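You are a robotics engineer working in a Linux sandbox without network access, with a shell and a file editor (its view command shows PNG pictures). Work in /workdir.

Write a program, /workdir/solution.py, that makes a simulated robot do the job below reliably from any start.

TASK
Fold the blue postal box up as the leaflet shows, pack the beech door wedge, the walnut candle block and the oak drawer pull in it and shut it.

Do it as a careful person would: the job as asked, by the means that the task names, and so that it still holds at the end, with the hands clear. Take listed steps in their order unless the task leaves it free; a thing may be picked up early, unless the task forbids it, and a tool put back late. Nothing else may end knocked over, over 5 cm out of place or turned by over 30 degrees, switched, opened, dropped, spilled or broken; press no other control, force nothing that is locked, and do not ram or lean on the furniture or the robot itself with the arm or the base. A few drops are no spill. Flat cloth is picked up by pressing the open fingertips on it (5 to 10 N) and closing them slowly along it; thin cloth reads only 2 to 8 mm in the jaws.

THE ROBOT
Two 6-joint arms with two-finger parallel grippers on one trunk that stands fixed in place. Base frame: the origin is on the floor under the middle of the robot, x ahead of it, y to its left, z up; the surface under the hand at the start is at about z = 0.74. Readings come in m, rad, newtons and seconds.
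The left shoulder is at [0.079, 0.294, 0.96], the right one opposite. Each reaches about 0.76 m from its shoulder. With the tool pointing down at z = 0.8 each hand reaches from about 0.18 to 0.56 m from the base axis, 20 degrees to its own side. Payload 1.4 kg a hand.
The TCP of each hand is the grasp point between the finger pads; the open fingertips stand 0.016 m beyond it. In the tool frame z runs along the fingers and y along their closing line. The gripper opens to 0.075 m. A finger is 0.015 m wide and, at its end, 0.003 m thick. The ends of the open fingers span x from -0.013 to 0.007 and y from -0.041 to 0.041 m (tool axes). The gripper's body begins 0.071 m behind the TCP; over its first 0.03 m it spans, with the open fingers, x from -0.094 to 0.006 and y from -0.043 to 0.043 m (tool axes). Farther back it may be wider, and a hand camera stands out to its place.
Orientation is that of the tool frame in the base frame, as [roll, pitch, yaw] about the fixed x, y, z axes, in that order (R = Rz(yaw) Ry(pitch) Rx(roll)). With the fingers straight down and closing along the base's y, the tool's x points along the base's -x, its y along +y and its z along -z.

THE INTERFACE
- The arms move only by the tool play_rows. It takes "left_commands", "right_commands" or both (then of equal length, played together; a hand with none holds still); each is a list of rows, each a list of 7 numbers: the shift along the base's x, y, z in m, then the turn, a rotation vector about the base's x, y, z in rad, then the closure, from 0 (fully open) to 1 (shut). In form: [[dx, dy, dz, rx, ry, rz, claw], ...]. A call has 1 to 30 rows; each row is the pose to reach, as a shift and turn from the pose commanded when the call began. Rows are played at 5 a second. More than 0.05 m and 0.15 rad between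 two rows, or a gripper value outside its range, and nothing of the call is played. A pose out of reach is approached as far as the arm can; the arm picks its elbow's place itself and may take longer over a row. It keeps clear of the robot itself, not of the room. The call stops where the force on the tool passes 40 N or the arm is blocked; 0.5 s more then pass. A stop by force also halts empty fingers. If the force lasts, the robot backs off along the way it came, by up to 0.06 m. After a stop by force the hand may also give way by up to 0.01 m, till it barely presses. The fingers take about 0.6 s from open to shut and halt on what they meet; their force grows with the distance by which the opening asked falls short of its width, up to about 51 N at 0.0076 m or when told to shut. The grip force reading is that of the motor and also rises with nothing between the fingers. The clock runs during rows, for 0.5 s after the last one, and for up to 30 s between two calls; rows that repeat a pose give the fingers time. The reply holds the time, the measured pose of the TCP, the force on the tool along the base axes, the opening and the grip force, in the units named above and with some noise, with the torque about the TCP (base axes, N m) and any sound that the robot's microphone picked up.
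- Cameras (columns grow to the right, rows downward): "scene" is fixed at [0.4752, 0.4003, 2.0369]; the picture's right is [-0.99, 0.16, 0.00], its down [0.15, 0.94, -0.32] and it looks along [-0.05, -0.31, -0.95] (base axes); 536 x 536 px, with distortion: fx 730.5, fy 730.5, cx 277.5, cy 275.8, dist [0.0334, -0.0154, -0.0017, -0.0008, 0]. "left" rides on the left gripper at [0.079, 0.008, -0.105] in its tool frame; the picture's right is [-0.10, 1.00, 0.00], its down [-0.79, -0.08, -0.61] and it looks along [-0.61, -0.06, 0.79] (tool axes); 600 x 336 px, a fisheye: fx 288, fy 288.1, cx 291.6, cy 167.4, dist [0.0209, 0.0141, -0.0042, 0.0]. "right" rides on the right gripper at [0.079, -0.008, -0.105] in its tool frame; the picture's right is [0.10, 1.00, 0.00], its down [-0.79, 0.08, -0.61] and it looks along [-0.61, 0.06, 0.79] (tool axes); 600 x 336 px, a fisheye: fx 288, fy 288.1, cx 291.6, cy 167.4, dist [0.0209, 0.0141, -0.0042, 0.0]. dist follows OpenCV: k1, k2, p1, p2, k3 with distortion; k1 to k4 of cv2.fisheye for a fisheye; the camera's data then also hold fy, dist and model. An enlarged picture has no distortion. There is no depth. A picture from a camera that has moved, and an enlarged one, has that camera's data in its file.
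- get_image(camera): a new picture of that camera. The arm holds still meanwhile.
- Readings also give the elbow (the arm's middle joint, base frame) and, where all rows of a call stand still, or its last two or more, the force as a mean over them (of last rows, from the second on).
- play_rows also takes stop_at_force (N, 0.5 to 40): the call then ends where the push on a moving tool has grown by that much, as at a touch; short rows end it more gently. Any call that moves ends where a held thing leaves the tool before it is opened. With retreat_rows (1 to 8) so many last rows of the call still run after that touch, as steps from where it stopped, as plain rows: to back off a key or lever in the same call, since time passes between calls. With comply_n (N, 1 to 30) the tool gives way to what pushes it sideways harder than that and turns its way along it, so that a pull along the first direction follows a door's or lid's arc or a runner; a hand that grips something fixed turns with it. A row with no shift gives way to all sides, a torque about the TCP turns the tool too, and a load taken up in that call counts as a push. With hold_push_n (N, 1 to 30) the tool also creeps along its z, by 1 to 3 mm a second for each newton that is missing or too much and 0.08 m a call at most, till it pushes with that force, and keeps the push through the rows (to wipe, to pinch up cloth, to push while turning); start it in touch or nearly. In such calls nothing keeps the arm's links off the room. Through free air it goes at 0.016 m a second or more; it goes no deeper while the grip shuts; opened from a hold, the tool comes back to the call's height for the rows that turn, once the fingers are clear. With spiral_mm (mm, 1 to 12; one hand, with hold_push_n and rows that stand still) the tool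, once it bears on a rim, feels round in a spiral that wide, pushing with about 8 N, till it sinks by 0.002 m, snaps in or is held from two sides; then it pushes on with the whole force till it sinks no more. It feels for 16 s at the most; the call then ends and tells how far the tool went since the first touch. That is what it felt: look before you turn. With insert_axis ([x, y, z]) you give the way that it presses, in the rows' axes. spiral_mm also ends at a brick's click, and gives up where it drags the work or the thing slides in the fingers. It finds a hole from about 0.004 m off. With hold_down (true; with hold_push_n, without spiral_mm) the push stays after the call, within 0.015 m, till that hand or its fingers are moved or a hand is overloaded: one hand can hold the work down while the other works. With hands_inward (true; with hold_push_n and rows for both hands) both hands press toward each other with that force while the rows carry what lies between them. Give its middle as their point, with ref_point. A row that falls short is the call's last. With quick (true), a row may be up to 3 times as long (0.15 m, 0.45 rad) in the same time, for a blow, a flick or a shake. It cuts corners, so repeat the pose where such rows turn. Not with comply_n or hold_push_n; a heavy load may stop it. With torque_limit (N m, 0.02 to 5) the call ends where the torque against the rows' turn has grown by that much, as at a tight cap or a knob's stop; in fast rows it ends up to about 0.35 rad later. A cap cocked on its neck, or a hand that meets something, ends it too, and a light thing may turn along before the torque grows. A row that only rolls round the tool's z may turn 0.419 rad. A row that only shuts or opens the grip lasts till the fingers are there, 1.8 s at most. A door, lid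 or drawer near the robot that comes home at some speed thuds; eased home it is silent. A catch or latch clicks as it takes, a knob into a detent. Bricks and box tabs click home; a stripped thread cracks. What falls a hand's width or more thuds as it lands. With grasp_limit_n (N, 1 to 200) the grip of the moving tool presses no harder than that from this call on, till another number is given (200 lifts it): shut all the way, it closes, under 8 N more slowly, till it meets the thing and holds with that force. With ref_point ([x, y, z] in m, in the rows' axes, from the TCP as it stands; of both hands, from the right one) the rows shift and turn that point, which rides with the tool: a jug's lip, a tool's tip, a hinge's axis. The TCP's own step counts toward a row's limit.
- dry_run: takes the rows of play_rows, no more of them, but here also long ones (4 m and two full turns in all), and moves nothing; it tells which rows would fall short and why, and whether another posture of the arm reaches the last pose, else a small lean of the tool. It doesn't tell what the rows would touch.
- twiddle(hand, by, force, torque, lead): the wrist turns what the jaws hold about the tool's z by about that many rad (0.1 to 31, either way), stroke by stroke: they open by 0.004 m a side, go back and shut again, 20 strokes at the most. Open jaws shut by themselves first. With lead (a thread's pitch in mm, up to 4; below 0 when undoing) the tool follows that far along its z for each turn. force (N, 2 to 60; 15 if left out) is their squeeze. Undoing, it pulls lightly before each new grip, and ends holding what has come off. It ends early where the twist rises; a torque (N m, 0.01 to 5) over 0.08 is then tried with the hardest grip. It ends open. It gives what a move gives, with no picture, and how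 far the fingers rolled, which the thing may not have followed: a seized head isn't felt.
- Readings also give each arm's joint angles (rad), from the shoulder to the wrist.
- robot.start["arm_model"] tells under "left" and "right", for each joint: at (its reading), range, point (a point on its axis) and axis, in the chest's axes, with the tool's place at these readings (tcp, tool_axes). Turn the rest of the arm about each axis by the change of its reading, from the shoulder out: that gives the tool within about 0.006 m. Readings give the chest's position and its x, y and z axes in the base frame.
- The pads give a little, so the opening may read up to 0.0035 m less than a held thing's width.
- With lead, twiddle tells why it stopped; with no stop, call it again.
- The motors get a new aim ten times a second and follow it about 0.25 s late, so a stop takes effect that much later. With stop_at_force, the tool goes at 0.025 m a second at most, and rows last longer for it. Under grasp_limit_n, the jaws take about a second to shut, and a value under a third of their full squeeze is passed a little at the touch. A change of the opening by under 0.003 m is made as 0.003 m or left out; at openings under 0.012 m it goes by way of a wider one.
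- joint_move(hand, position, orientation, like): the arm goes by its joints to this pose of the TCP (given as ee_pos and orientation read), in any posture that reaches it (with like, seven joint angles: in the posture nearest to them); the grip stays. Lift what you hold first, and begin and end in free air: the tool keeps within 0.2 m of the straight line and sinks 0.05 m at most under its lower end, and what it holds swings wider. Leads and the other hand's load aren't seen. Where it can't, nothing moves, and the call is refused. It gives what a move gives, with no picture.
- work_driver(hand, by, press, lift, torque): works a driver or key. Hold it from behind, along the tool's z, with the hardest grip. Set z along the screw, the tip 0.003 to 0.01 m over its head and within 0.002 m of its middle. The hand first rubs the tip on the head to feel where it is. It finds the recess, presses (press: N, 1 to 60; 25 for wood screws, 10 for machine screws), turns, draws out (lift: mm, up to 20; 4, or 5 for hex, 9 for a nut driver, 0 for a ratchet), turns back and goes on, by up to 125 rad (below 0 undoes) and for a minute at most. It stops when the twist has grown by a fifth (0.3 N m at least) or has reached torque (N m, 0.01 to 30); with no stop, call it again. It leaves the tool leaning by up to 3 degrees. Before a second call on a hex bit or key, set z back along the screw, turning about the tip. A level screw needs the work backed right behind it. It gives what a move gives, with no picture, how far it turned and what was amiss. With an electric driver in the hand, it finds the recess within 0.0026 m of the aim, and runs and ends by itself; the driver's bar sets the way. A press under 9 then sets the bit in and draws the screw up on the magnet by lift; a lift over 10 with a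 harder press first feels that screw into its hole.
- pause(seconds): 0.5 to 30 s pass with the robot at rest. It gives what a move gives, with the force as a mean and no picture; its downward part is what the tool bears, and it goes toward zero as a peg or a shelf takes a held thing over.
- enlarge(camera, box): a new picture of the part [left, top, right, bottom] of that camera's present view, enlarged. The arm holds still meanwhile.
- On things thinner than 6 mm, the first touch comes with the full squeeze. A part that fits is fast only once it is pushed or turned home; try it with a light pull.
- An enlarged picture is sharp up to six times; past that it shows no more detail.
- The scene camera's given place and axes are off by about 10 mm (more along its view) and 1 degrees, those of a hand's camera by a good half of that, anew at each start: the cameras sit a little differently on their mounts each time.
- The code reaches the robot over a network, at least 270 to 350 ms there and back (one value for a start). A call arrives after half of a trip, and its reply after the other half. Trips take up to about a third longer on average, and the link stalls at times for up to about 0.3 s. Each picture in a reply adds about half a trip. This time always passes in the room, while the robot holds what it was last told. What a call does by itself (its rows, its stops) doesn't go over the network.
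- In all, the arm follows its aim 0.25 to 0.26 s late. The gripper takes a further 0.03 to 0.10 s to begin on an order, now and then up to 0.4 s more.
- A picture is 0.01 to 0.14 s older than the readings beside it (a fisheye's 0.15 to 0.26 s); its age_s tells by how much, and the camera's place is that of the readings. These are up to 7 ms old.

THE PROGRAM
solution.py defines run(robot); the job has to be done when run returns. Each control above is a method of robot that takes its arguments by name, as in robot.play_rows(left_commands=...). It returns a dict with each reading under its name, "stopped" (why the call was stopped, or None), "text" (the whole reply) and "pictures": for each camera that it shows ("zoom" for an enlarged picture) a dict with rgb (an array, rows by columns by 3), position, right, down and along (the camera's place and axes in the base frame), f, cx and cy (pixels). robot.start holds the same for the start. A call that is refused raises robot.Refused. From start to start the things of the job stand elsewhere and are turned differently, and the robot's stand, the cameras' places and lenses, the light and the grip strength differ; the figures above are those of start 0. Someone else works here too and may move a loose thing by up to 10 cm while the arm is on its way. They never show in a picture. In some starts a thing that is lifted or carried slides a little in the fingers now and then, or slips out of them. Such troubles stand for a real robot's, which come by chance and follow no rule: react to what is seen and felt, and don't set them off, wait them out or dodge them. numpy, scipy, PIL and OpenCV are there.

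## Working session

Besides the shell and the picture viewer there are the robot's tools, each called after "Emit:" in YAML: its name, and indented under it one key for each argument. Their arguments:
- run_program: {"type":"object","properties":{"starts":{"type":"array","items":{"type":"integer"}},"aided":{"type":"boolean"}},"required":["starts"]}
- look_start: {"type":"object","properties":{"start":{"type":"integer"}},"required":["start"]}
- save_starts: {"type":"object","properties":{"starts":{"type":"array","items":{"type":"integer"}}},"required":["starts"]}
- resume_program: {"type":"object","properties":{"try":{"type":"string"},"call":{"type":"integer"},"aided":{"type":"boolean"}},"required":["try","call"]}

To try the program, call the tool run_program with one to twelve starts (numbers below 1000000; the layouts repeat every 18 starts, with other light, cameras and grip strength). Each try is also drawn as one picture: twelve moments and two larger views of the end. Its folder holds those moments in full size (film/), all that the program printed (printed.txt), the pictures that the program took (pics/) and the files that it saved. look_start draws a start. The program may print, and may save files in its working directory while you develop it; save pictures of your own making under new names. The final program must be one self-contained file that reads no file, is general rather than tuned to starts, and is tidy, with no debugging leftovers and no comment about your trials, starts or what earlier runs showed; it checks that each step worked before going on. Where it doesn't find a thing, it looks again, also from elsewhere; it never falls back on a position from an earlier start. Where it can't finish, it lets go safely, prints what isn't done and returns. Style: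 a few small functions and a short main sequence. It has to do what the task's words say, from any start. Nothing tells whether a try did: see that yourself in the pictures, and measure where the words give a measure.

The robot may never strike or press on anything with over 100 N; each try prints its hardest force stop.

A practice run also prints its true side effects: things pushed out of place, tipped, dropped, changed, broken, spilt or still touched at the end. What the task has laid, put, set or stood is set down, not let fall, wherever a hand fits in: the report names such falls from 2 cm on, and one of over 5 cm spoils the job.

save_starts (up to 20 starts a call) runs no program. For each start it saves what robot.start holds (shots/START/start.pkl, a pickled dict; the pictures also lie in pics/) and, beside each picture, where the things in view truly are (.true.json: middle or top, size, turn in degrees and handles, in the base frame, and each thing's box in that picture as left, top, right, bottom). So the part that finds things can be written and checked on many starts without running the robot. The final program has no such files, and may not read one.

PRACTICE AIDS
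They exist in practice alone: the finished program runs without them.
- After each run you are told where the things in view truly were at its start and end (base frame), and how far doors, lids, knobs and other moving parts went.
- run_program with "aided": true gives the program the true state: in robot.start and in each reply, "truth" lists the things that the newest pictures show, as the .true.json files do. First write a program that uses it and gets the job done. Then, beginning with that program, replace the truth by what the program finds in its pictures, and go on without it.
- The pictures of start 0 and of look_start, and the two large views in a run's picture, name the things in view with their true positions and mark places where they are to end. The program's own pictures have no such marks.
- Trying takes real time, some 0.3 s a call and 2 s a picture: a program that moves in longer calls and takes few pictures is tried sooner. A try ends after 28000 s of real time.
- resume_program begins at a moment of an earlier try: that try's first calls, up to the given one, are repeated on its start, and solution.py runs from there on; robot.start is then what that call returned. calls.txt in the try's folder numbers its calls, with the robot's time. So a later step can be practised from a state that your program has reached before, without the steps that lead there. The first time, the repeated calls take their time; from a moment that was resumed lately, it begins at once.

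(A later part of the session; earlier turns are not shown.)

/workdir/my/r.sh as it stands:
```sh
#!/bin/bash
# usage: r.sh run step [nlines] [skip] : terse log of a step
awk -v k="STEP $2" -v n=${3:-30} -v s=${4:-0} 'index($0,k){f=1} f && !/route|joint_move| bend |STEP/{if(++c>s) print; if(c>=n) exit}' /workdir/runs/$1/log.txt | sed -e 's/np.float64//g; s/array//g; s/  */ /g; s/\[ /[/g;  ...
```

```bash
cd /workdir && my/r.sh 068_start13 1 200 0 135 | grep -E "NIP|look|LOOK|plan|SLIDE|TEXT| at " | sed -n 17,48p
```

```text
[73] look 0.54 0.4s moved 4 err -0.5 0.5 0.2 | 
[73] NIP side+ 25 12 2 dig 3 toward 0.31 far 0.36 pitch 0
[74] at [99 2 -2] off [1 2 -3] F [3 0 28] w68 box=(350, -130, 120)
[75] at [92 1 12] off [2 1 -7] F [4 4 23] w48 side+=69 box=(352, -134, 120)
[76] at [103 -2 29] off [1 -2 1] F [-1 1 -4] w75 side+=33
[78] look 0.55 0.3s moved 3 err 0.3 0.0 0.2 | 
[78] NIP side+ 33 12 2 dig 3 toward 0.29 far 0.35 pitch 0
[79] at [96 3 -2] off [2 3 -3] F [5 -2 19] w65 side+=34 box=(351, -132, 120)
[80] at [81 2 10] off [-5 2 -7] F [4 4 24] w40 side+=95
[81] at [69 2 3] off [0 2 -4] F [6 3 26] w16 side+=135 bE+=-1 fE+=-1
[83] at [102 -2 29] off [1 -2 1] F [-1 0 -4] w73 side+=82 bE+=0 fE+=0 box=(352, -133, 120)
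[86] look 0.40 0.5s moved 3 err -1.3 0.5 0.5 | 
[87] plan ['side-'] 0.020 right p[-99. -40. 58.] cam 90 lean 0 to -180
[91] look 0.50 0.1s moved 6 err -1.5 0.2 -0.6 | 
[91] NIP side- -2 12 2 dig 3 toward 0.25 far 0.39 pitch 0
[92] at [-104 -36 -2] off [-1 4 -3] F [-4 -2 22] w65 box=(353, -133, 120)
[93] at [-101 -36 9] off [1 4 -4] F [-4 -1 18] w62 side-=25 box=(352, -133, 120)
[94] at [-110 -43 30] off [-1 -3 2] F [0 -3 -3] w75 side-=7
[97] LOOK 0.50 0.7s moved 2 err -1.5 1.3 -0.6 side-:-12 | 
[97] NIP side- -5 12 2 dig 6 toward 0.27 far 0.40 pitch 0
[98] at [-103 -36 -2] off [-1 4 -4] F [-3 1 25] w66 box=(353, -135, 119)
[99] at [-100 -35 9] off [2 5 -4] F [-3 -4 18] w63 side-=32 box=(353, -134, 119)
[100] at [-110 -40 29] off [-3 0 1] F [2 1 -4] w75 side-=11
[103] LOOK 0.49 0.7s moved 2 err -2.0 0.8 -0.4 side-:-16 | 
[103] NIP side- -5 12 2 dig 3 toward 0.28 far 0.39 pitch 0
[104] at [-103 -37 -2] off [-1 3 -4] F [-4 -1 23] w67 side-=10 box=(355, -136, 119)
[105] at [-100 -38 9] off [1 2 -4] F [-2 -2 18] w58 side-=34 box=(353, -134, 120)
[106] at [-109 -41 28] off [-2 -1 0] F [0 1 -4] w75 side-=13 box=(353, -133, 120)
[108] LOOK 0.46 0.4s moved 5 err -0.1 0.8 -0.3 bE+:+3 side-:-17 | 
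[114] LOOK 0.59 0.1s moved 6 err -5.8 -0.0 -0.2 bE+:+3 side-:-18 | 
[114] plan ['side-'] 0.015 right p[-99. -40. 60.] cam 90 lean 15 to 90
[117] LOOK 0.53 0.1s moved 5 err -1.6 1.1 -0.2 side-:-17 | 
```

```bash
cd /workdir && my/r.sh 068_start14 5 200 0 135 | grep -E "NIP|look|LOOK|plan|SLIDE|TEXT| at " | sed -n 5,22p
```

```text
[327] look 0.51 0.1s moved 11 err 1.8 -1.1 -0.5 | side-=90 box=(445, -177, 47)
[327] plan ['wing+'] 0.012 left p[95. 205. 59.] cam 90 lean 0 to -90
[330] look 0.45 0.1s moved 5 err -2.6 0.4 -0.4 | 
[330] NIP wing+ 0 12 2 dig 3 toward 0.03 far 0.40 pitch 0
[331] at [90 211 -3] off [0 6 -5] F [3 -2 31] w70 box=(446, -177, 47)
[332] at [87 208 8] off [0 3 -5] F [3 6 25] w68 wing+=27
[333] at [97 203 29] off [4 -2 1] F [-1 1 -3] w75 wing+=8
[335] LOOK 0.45 0.2s moved 2 err -3.3 -0.9 -0.6 wing+:-12 | 
[335] NIP wing+ -4 12 2 dig 6 toward 0.03 far 0.41 pitch 0
[336] at [93 213 -7] off [3 8 -9] F [4 2 33] w66 box=(447, -175, 47)
[337] at [90 209 7] off [0 4 -5] F [2 5 24] w63 wing+=36
[338] at [97 203 31] off [3 -1 2] F [-1 1 -4] w75 wing+=13
[341] LOOK 0.51 0.3s moved 4 err -2.3 -0.7 -0.6 wing+:-19 | 
[341] NIP wing+ -6 12 2 dig 3 toward 0.04 far 0.41 pitch 0
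[342] at [93 213 -4] off [3 8 -6] F [4 0 30] w64 box=(448, -174, 47)
[343] at [90 211 7] off [-1 6 -5] F [2 5 25] w61 wing+=39
[344] at [98 203 29] off [2 -2 1] F [-1 -1 -3] w75 wing+=16
[347] LOOK 0.51 0.3s moved 4 err -1.7 0.0 -0.6 wing+:-28 | 
```

```bash
cd /workdir; ls; wc -l src/*; cp -r src /tmp/src_ctx11_start; cat b.sh; cat src/a_base.py src/b_arm.py src/c_cam.py src/d_box.py
```

```text
b.sh
build.sh
my
pics
runs
shots
solution.py
src
src_old
src_old2
start0
   105 src/a_base.py
   149 src/b_arm.py
    60 src/c_cam.py
   112 src/d_box.py
   158 src/dev.py
   311 src/e_see.py
   161 src/f_move.py
    62 src/g_shape.py
   173 src/h_plan.py
   217 src/i_bench.py
   114 src/j_setup.py
   386 src/k_fold.py
   207 src/l_pack.py
   171 src/m_lid.py
    39 src/n_main.py
  2425 total
#!/bin/bash
# usage: b.sh 'python statement(s) for main(robot)' [extra file]
cd /workdir; cat src/[a-z]_*.py src/dev.py $2 > solution.py; printf 'def main(robot):\n    %s\n' "$1" >> solution.py
python3 -c "
import runpy; runpy.run_path('solution.py')" && python3 -m pyflakes solution.py 2>/dev/null | grep -v "redefinition\|imported but" | head
from collections import namedtuple
from contextlib import suppress
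from copy import copy
from functools import partial
from itertools import dropwhile, product

import cv2
import numpy as np
from scipy.ndimage import map_coordinates
from scipy.optimize import least_squares
from scipy.spatial.transform import Rotation

TABLE = 0.74
CARD = 0.003
TIP = 0.018                      # where the fingertips touch, beyond the TCP
JAW = 0.075
X, Y, Z = np.eye(3)
rad = np.radians


class Failed(Exception):
    """A step of the job can't be done."""


# ---------------------------------------------------------------- poses

def turn(vector):
    return Rotation.from_rotvec(vector).as_matrix()


def turn_of(R):
    return Rotation.from_matrix(R).as_rotvec()


def about(axis, angle):
    """Rotations about the x, y or z axis (0, 1, 2) by an array of angles."""
    i, j = (axis + 1) % 3, (axis + 2) % 3
    R = np.zeros(np.shape(angle) + (3, 3))
    R[..., axis, axis] = 1
    R[..., i, i] = R[..., j, j] = np.cos(angle)
    R[..., j, i] = np.sin(angle)
    R[..., i, j] = -R[..., j, i]
    return R


def pose(R=np.eye(3), p=np.zeros(3)):
    R, p = np.asarray(R, float), np.asarray(p, float)
    T = np.zeros(np.broadcast_shapes(R.shape[:-2], p.shape[:-1]) + (4, 4))
    T[..., :3, :3], T[..., :3, 3], T[..., 3, 3] = R, p, 1
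    return T


def small_pose(x):
    return pose(turn(x[3:6]), x[:3])


def flat_pose(x, y, yaw):
    return pose(about(2, yaw), np.stack([x, y, TABLE + 0 * x], -1))


def raised(T, height):
    return pose(p=height * Z) @ T


def backed(T, by):
    return T @ pose(p=-by * Z)


def apply(T, points):
    return np.asarray(points) @ np.swapaxes(T[..., :3, :3], -1, -2) + (T[..., None, :3, 3] if T.ndim > 2 else T[:3, 3])


def unit(v):
    return v / np.linalg.norm(v, axis=-1, keepdims=True)


def heading(angle):
    return np.stack([np.cos(angle), np.sin(angle), 0 * angle], -1)


def azimuth(v):
    return np.arctan2(v[..., 1], v[..., 0])


def wrap(angle):
    return (angle + np.pi) % (2 * np.pi) - np.pi


def upright(yaw):
    """Fingers down, with the camera's side of the hand toward the heading yaw."""
    return about(2, yaw) @ np.diag([1.0, -1.0, -1.0])


def leaning(yaw, toward, lean):
    """As upright, with the hand's top leant toward a heading."""
    return about(2, toward) @ about(1, lean) @ upright(yaw - toward)


def wrench(push, R=np.eye(3)):
    """A force followed by a torque (none, if only a force is given), turned by R."""
    push = np.asarray(push, float)
    return np.concatenate([push[..., :3] @ R.T, push[..., 3:] @ R.T if push.shape[-1] > 3 else 0 * push], -1)


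inv = np.linalg.inv


# ---------------------------------------------------------------- arms

JOINTS = [0, 1, 3, 4, 5, 6]
# Spread of an arm's unknowns: joint zeros, foot pose, camera pose, play, sag and the links' lengths.
ARM_SPREAD = np.array([[.02, .03, .03, .04, .04, .04], [.007] * 3 + [.012] * 3,
                       [.005, .005, .01] + [.008] * 3, [.002] * 6, [0, .01, .01, .01, .01, 0], [.001, .003, .003, .001, 0, 0]])
PLAY = -0.002
# In rad: each joint's friction, its growth with the load (N m), and the sag with that load.
FRICTION = np.array([[8.2, 8, 6, 11.5, 12, 12.7], [0, 2.1, 2.3, 4, 13, 0], [0, -0.4, -0.6, 0, 0, 0]]) / 1e3
STIFFNESS = np.array([80.0, 80, 80, 10, 10, 10])    # of the joints, N m / rad


class Arm:
    """One arm: its kinematics, their measured errors, and the friction of its joints."""
    load = np.zeros((0, 4))      # balls that fill what the hand carries

    def __init__(self, start, side):
        model = start["arm_model"][side]
        point, axes = np.array(model["point"])[JOINTS], np.array(model["tool_axes"])
        self.side, self.sign = side, np.sign(model["axis"][0][2])
        self.range = np.array(model["range"])[JOINTS]
        self.q = np.array(model["at"])[JOINTS]
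        self.foot = np.r_[point[0, :2], point[1, 2]] + start["chest position"]
        wrist = point[5] + axes[2] * (axes[2] @ (point[4] - point[5]))
        self.links = np.linalg.norm([np.r_[(point[1] - point[0])[:2], 0], point[2] - point[1],
                                     point[3] - point[2], wrist - point[3]], axis=1)
        self.crook = self.q[1] + self.q[2] - np.arccos(unit(point[3] - point[2])[2])
        self.reach = axes @ (model["tcp"] - wrist) + TIP * Z
        seen = camera_pose(start["pictures"][side])
        self.mount = inv(self.read(self.q)) @ seen
        outward = np.sign(self.foot[1])      # at rest the arm swings out, the farther if the scene camera looks past it
        self.aside = outward * (1.55 if outward * start["pictures"]["scene"]["position"][1] > 0.55 else 0.75)
        self.error = 0 * ARM_SPREAD
        self.aim, self.goal = self.q.copy(), self.q.copy()
        self.way = np.zeros(6)
        self.claw, self.width, self.force, self.push = 0.0, JAW, np.zeros(3), np.zeros(6)

    def skeleton(self, q, longer=0):
        """Shoulder, elbow, forearm's end and wrist, and the tool's axes, for joint angles q."""
        swing = about(2, self.sign * q[..., 0])
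        pitch = np.cumsum(q[..., 1:4], -1)
        angles = np.concatenate([np.full_like(q[..., :1], np.pi / 2), pitch - [0, self.crook, 0]], -1)
        bones = np.stack([np.sin(angles), 0 * angles, np.cos(angles)], -1) * (self.links + longer)[:, None]
        R = (swing @ about(1, pitch[..., 2]) @ about(0, self.sign * (q[..., 4] - np.pi / 2))
             @ about(2, self.sign * q[..., 5]))
        return np.cumsum(bones, -2) @ np.swapaxes(swing, -1, -2) + self.foot, R

    def read(self, q, longer=0):
        """The fingertips' pose as the motors have it."""
        points, R = self.skeleton(q, longer)
        return pose(R, points[..., 3, :] + R @ self.reach)

    def bend(self, q, way, error):
        """How far the joints truly stand from their readings."""
        pitch = np.cumsum(q[..., 1:4], -1) - [0, self.crook, 0]
        lever = np.sin(pitch)
        load = np.stack([0 * q[..., 0], lever[..., 0] + lever[..., 1], lever[..., 1], lever[..., 2],
                         (q[..., 4] - np.pi / 2) * np.cos(pitch[..., 2]), 0 * q[..., 0]], -1)
        return error[0] + (error[3] + PLAY) * way + error[4] * load

    def footing(self, error):
        return pose(p=self.foot) @ small_pose(error[1]) @ pose(p=-self.foot)

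    def tip(self, q=None, way=None, error=None):
        """The fingertips' true pose."""
        q, way = (self.q, self.way) if q is None else (q, 0 if way is None else way)
        error = self.error if error is None else error
        return self.footing(error) @ self.read(q + self.bend(q, way, error), error[5, :4])

    def camera(self, q=None, way=None):
        return self.tip(q, way) @ self.mount @ small_pose(self.error[2])

    def solve(self, T):
        """Joint readings for true fingertip poses, and how far inside their ranges they stay."""
        T = inv(self.footing(self.error)) @ T
        wrist = T[..., :3, 3] - T[..., :3, :3] @ self.reach - self.foot
        swing = azimuth(wrist)
        M = about(2, -swing) @ T[..., :3, :3]
        pitch = np.arctan2(M[..., 0, 2], M[..., 2, 2]) % (2 * np.pi)
        out, upper, fore, last = self.links + self.error[5, :4]
        r = np.hypot(wrist[..., 0], wrist[..., 1]) - out - last * np.sin(pitch)
        h = wrist[..., 2] - last * np.cos(pitch)
        cosine = (r * r + h * h - upper ** 2 - fore ** 2) / (2 * upper * fore)
        elbow = np.arccos(np.clip(cosine, -1, 1))
        shoulder = np.arctan2(r, h) - np.arctan2(fore * np.sin(elbow), upper + fore * np.cos(elbow))
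        q = np.stack([self.sign * swing, shoulder, elbow + self.crook, pitch - shoulder - elbow - self.crook,
                      np.pi / 2 - self.sign * np.arcsin(np.clip(M[..., 1, 2], -1, 1)),
                      self.sign * np.arctan2(M[..., 1, 0], M[..., 1, 1])], -1)
        q = q - self.bend(q - self.error[0], 0, self.error)
        return q, self.margin(q) - 5 * np.maximum(cosine - 1, 0)

    def margin(self, q):
        """How far joint angles stay inside their ranges, and from a stretched elbow."""
        inside = np.minimum(q - self.range[:, 0], self.range[:, 1] - q).min(-1)
        return np.minimum(inside, q[..., 2] - self.crook - 0.3)

    def strain(self, q, push):
        """How far the aims must lie beyond the joints for the fingertips to give a force and a torque."""
        T, nudged = self.read(q)[..., None, :, :], self.read(q[..., None, :] + 1e-5 * np.eye(6))
        spin = (nudged[..., :3, :3] @ np.swapaxes(T[..., :3, :3], -1, -2))[..., [2, 0, 1], [1, 2, 0]]
        levers = np.concatenate([nudged[..., :3, 3] - T[..., :3, 3], spin], -1) / 1e-5
        return (levers * wrench(push)[..., None, :]).sum(-1) / STIFFNESS

    def lag(self, q, way):
        """How far the joints stay behind their aims: their friction grows with the weight they bear."""
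        points, R = self.skeleton(q)
        out = heading(self.sign * q[0])
        shoulder, elbow, fore, wrist = points @ out
        hand = wrist + 0.07 * R[:, 2] @ out
        forearm = 9.8 * (hand - elbow) + 7.8 * (fore - elbow)
        load = np.array([0, forearm + 29.4 * (elbow - shoulder), forearm, 9.8 * (hand - fore),
                         0.7 * R[:, 2] @ np.cross(Z, out), 0])
        return way * (FRICTION[0] + FRICTION[1] * np.abs(load)) + FRICTION[2] * load

    def aims(self, path):
        """Motor aims that make the joints follow a path in spite of their friction."""
        at, aims = self.goal, []
        for q in path:
            moved = np.abs(q - at) > 0.0015
            self.way = np.where(moved, np.sign(q - at), self.way)
            at = np.where(moved, q, at)
            aims.append(q + self.lag(q, self.way) - (self.error[3] + PLAY) * self.way)
        return np.array(aims)

    def nudged(self, q):
        """Aims for a small correction of an arm that stands free."""
        short = q - (self.error[3] + PLAY) * self.way - self.q
        way = np.where(np.abs(short) > 0.0025, np.sign(short), 0)
        back = self.q + 0.5 * short + 0.9 * self.lag(q, way)
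        aim = np.where(way == 0, self.aim, np.where(way == self.way, self.aim + 0.9 * short, back))
        self.way = np.where(way == 0, self.way, way)
        return aim

    def rows(self, aims, claws):
        tcp = self.read(np.vstack([self.aim, aims])) @ pose(p=-TIP * Z)
        turns = turn_of(tcp[1:, :3, :3] @ tcp[0, :3, :3].T)
        return np.c_[tcp[1:, :3, 3] - tcp[0, :3, 3], turns, claws].tolist()

    def rest(self):
        """After a stop the motors aim at where the joints are."""
        self.aim, self.goal, self.push = self.q.copy(), self.q.copy(), np.zeros(6)

    def take(self, reply):
        if self.side + "_joint angles" in reply:
            self.q = np.array(reply[self.side + "_joint angles"])[JOINTS]
            self.width = reply[self.side + "_grip_width"]
            self.force = np.array(reply[self.side + "_force"])


# ---------------------------------------------------------------- cameras

def camera_pose(picture):
    axes = np.array([picture["right"], picture["down"], picture["along"]]).T
    return pose(Rotation.from_matrix(axes).as_matrix(), picture["position"])


def project(picture, T, points):
    """Pixels of points for the picture's camera standing at T."""
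    p = (points - T[:3, 3]) @ T[:3, :3]
    k, model = picture.get("dist"), picture.get("model")
    x, y = p[..., 0] / np.maximum(p[..., 2], 1e-3), p[..., 1] / np.maximum(p[..., 2], 1e-3)
    if model == "fisheye":
        r = np.hypot(p[..., 0], p[..., 1]) + 1e-12
        t = np.minimum(np.arctan2(r, p[..., 2]), 1.6)
        s = t * np.polyval([k[3], k[2], k[1], k[0], 1], t * t) / r
        x, y = p[..., 0] * s, p[..., 1] * s
    elif k is not None:
        r2 = np.minimum(x * x + y * y, 1.0)
        s = np.polyval([k[4], k[1], k[0], 1], r2)
        x, y = (x * s + 2 * k[2] * x * y + k[3] * (r2 + 2 * x * x),
                y * s + k[2] * (r2 + 2 * y * y) + 2 * k[3] * x * y)
    return np.stack([picture["f"] * x + picture["cx"], picture.get("fy", picture["f"]) * y + picture["cy"]], -1)


def sample(image, pixels):
    return map_coordinates(image, [pixels[..., 1], pixels[..., 0]], order=1, cval=np.nan)


def ramp(values, low, high):
    return np.clip((values - low) / (high - low), 0, 1)


def blurred(image, by):
    return cv2.GaussianBlur(image, (0, 0), by)


class View:
    """A picture's colours, the true pose of its camera, and the doubt of that pose (m, rad)."""

    def __init__(self, picture, T, doubt=(0.002, 0.005)):
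        self.picture, self.T, self.doubt = picture, T, doubt
        r, g, b = self.colours = cv2.split(blurred(picture["rgb"].astype(np.float32), 0.7))
        self.blue, self.hue = b - r, (b - r) / (b + r + 30)
        self.card = ramp(self.hue, 0.13, 0.22) - ramp(self.hue, -0.03, -0.1)      # 1 on blue, -1 on wood, 0 on grey
        self.yellow, self.brown = (g - b) / (g + b + 200), 100 * (r - g) / (g + 30) ** 2

    def read(self, image, points):
        return sample(image, project(self.picture, self.T, points))

    def grain(self, points):
        """The size of a pixel at some points."""
        return np.linalg.norm(points - self.T[:3, 3], axis=-1) / self.picture["f"]

    def across(self, points, along, outward):
        """The way out over edges, square to them and to the line of sight."""
        across = unit(np.cross(points - self.T[:3, 3], along))
        return across * np.sign((across * outward).sum(-1, keepdims=True))


# ---------------------------------------------------------------- the box

def mirrored(half):
    return half + [(-u, v) for u, v in half[::-1]]


def box_panels():
    """Name: (parent, a point of the crease, outward direction, outline), flat, from the floor's middle.

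    u runs across the blank and v toward the lid; the figures are in mm."""
    panels = {
        "floor": (None, (0, 0), (0, 1), mirrored([(86.5, -81.5), (86.5, 81.5)])),
        "front": ("floor", (0, -81.5), (0, -1), mirrored([(88, -132.3), (88, -81.5)])),
        "rim": ("front", (0, -132.3), (0, -1), mirrored([(84, -139.2), (84, -132.3)])),
        "inner": ("rim", (0, -139.2), (0, -1), mirrored([(80.9, -188.3), (83.7, -139.2)])),
        "back": ("floor", (0, 81.5), (0, 1), mirrored([(86.4, 81.5), (86.4, 132.5)])),
        "lid": ("back", (0, 132.5), (0, 1), mirrored([(82.5, 132.5), (82.5, 285.3)])),
        "flap": ("lid", (0, 285.3), (0, 1), mirrored([(77, 285.3), (65.5, 327.5)]))}
    ear = [(89.8, 78.5), (135.6, 78.5), (135.6, 118), (125.9, 137.3), (89.8, 137.3)]
    wing = [(82, 138.4), (89.5, 139.7), (98.5, 145.6), (106.5, 154), (116, 168.6), (124.6, 185.6),
            (124.6, 261.7), (82, 278)]
    for s, tag in ((1, "+"), (-1, "-")):
        wall = [(86.5, -78.5), (137.4, -78.5), (137.4, 78.5), (86.5, 78.5)]
        panels["side" + tag] = ("floor", (86.5 * s, 0), (s, 0), [(u * s, v) for u, v in wall][::s])
        panels["wing" + tag] = ("lid", (82 * s, 0), (s, 0), [(u * s, v) for u, v in wing][::s])
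        for e, end in ((1, "back ear"), (-1, "front ear")):
            panels[end + tag] = ("side" + tag, (0, 78.5 * e), (0, e), [(u * s, v * e) for u, v in ear][::s * e])
    return {name: (parent, np.r_[np.array(at) / 1e3, CARD / 2], np.r_[out, 0.0], np.array(outline) / 1e3)
            for name, (parent, at, out, outline) in panels.items()}


PANELS = box_panels()


class Box:
    """Where the box stands and how far each crease is folded."""

    def __init__(self, T, angles=None):
        self.T, self.angles = T, dict.fromkeys(PANELS, 0.0) | (angles or {})

    def frame(self, name):
        """Takes points of the flat blank's panel to where they are now."""
        parent, at, out, _ = PANELS[name]
        if parent is None:
            return self.T
        R = turn(np.cross(out, Z) * self.angles[name])
        return self.frame(parent) @ pose(R, at - R @ at)

    def frames(self):
        return np.array([self.frame(name) for name in PANELS])

    def folded(self, angles):
        return Box(self.T, self.angles | angles)

    def crease(self, name):
        """The frame of a panel's crease in that of the box: x leads on into the unfolded panel, z to the inside."""
        parent, at, out, _ = PANELS[name]
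        return inv(self.T) @ self.frame(parent) @ pose(np.c_[out, np.cross(Z, out), Z], at)

    def corners(self, names=PANELS):
        """Of these panels, in the box's frame."""
        local = Box(np.eye(4), self.angles)
        return np.vstack([apply(local.frame(n), np.c_[PANELS[n][3], 0 * PANELS[n][3][:, 0]]) for n in names])

    def edges(self):
        """Points along all edges, in the box's frame."""
        return apply(Box(np.eye(4), self.angles).frames()[OWNERS[::5]], EDGES[::5, None, :3])[:, 0]

    def blocks(self, names=PANELS):
        """Blocks round those of these panels that don't lie on the table."""
        blocks = [(self.frame(n), np.r_[PANELS[n][3].min(0), 0], np.r_[PANELS[n][3].max(0), CARD]) for n in names]
        return [(T, low, high) for T, low, high in blocks if T[2, 2] < 0.99 or T[2, 3] > TABLE + 0.01]


def depth(name):
    """How far a panel reaches from its crease."""
    _, at, out, outline = PANELS[name]
    return ((outline - at[:2]) @ out[:2]).max()


def family(name):
    """A panel and all that hang on it."""
    return [name] + [n for child, panel in PANELS.items() if panel[0] == name for n in family(child)]


def edge_points(name, step=0.005):
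    """Points round a flat panel, the outward direction at each, and whether the card is cut there."""
    outline, found = np.pad(PANELS[name][3], ((0, 0), (0, 1))), []
    creases = [panel[1:3] for other, panel in PANELS.items() if panel[0] and name in (other, panel[0])]
    for a, b in zip(outline, np.roll(outline, -1, 0)):
        count, along = int((np.linalg.norm(b - a) - 0.001) / step), unit(b - a)
        cut = not any(abs((a - at) @ out) + abs((b - at) @ out) < 0.002 for at, out in creases)
        for p in (a + b) / 2 + np.outer(np.arange(count) - (count - 1) / 2, along * step):
            if not (p[1] < -0.188 and 0.028 < abs(p[0]) < 0.067):       # the tabs stand out here
                found.append(np.r_[p, np.cross(along, Z), cut])
    return np.array(found)


def bounds(name):
    """The half planes whose common part is a flat panel."""
    outline = PANELS[name][3]
    normals = unit(np.roll(outline, -1, 0) - outline)[:, ::-1] * [1, -1]
    return np.resize(np.c_[normals, (normals * outline).sum(1)], (8, 3))


NAMES = list(PANELS)
EDGES = np.vstack([edge_points(name) for name in NAMES])
OWNERS = np.concatenate([[k] * len(edge_points(name)) for k, name in enumerate(NAMES)])
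BOUNDS = np.array([bounds(name) for name in NAMES])
MOVES = np.array([[name in family(crease) for crease in NAMES[1:]] for name in NAMES])
```

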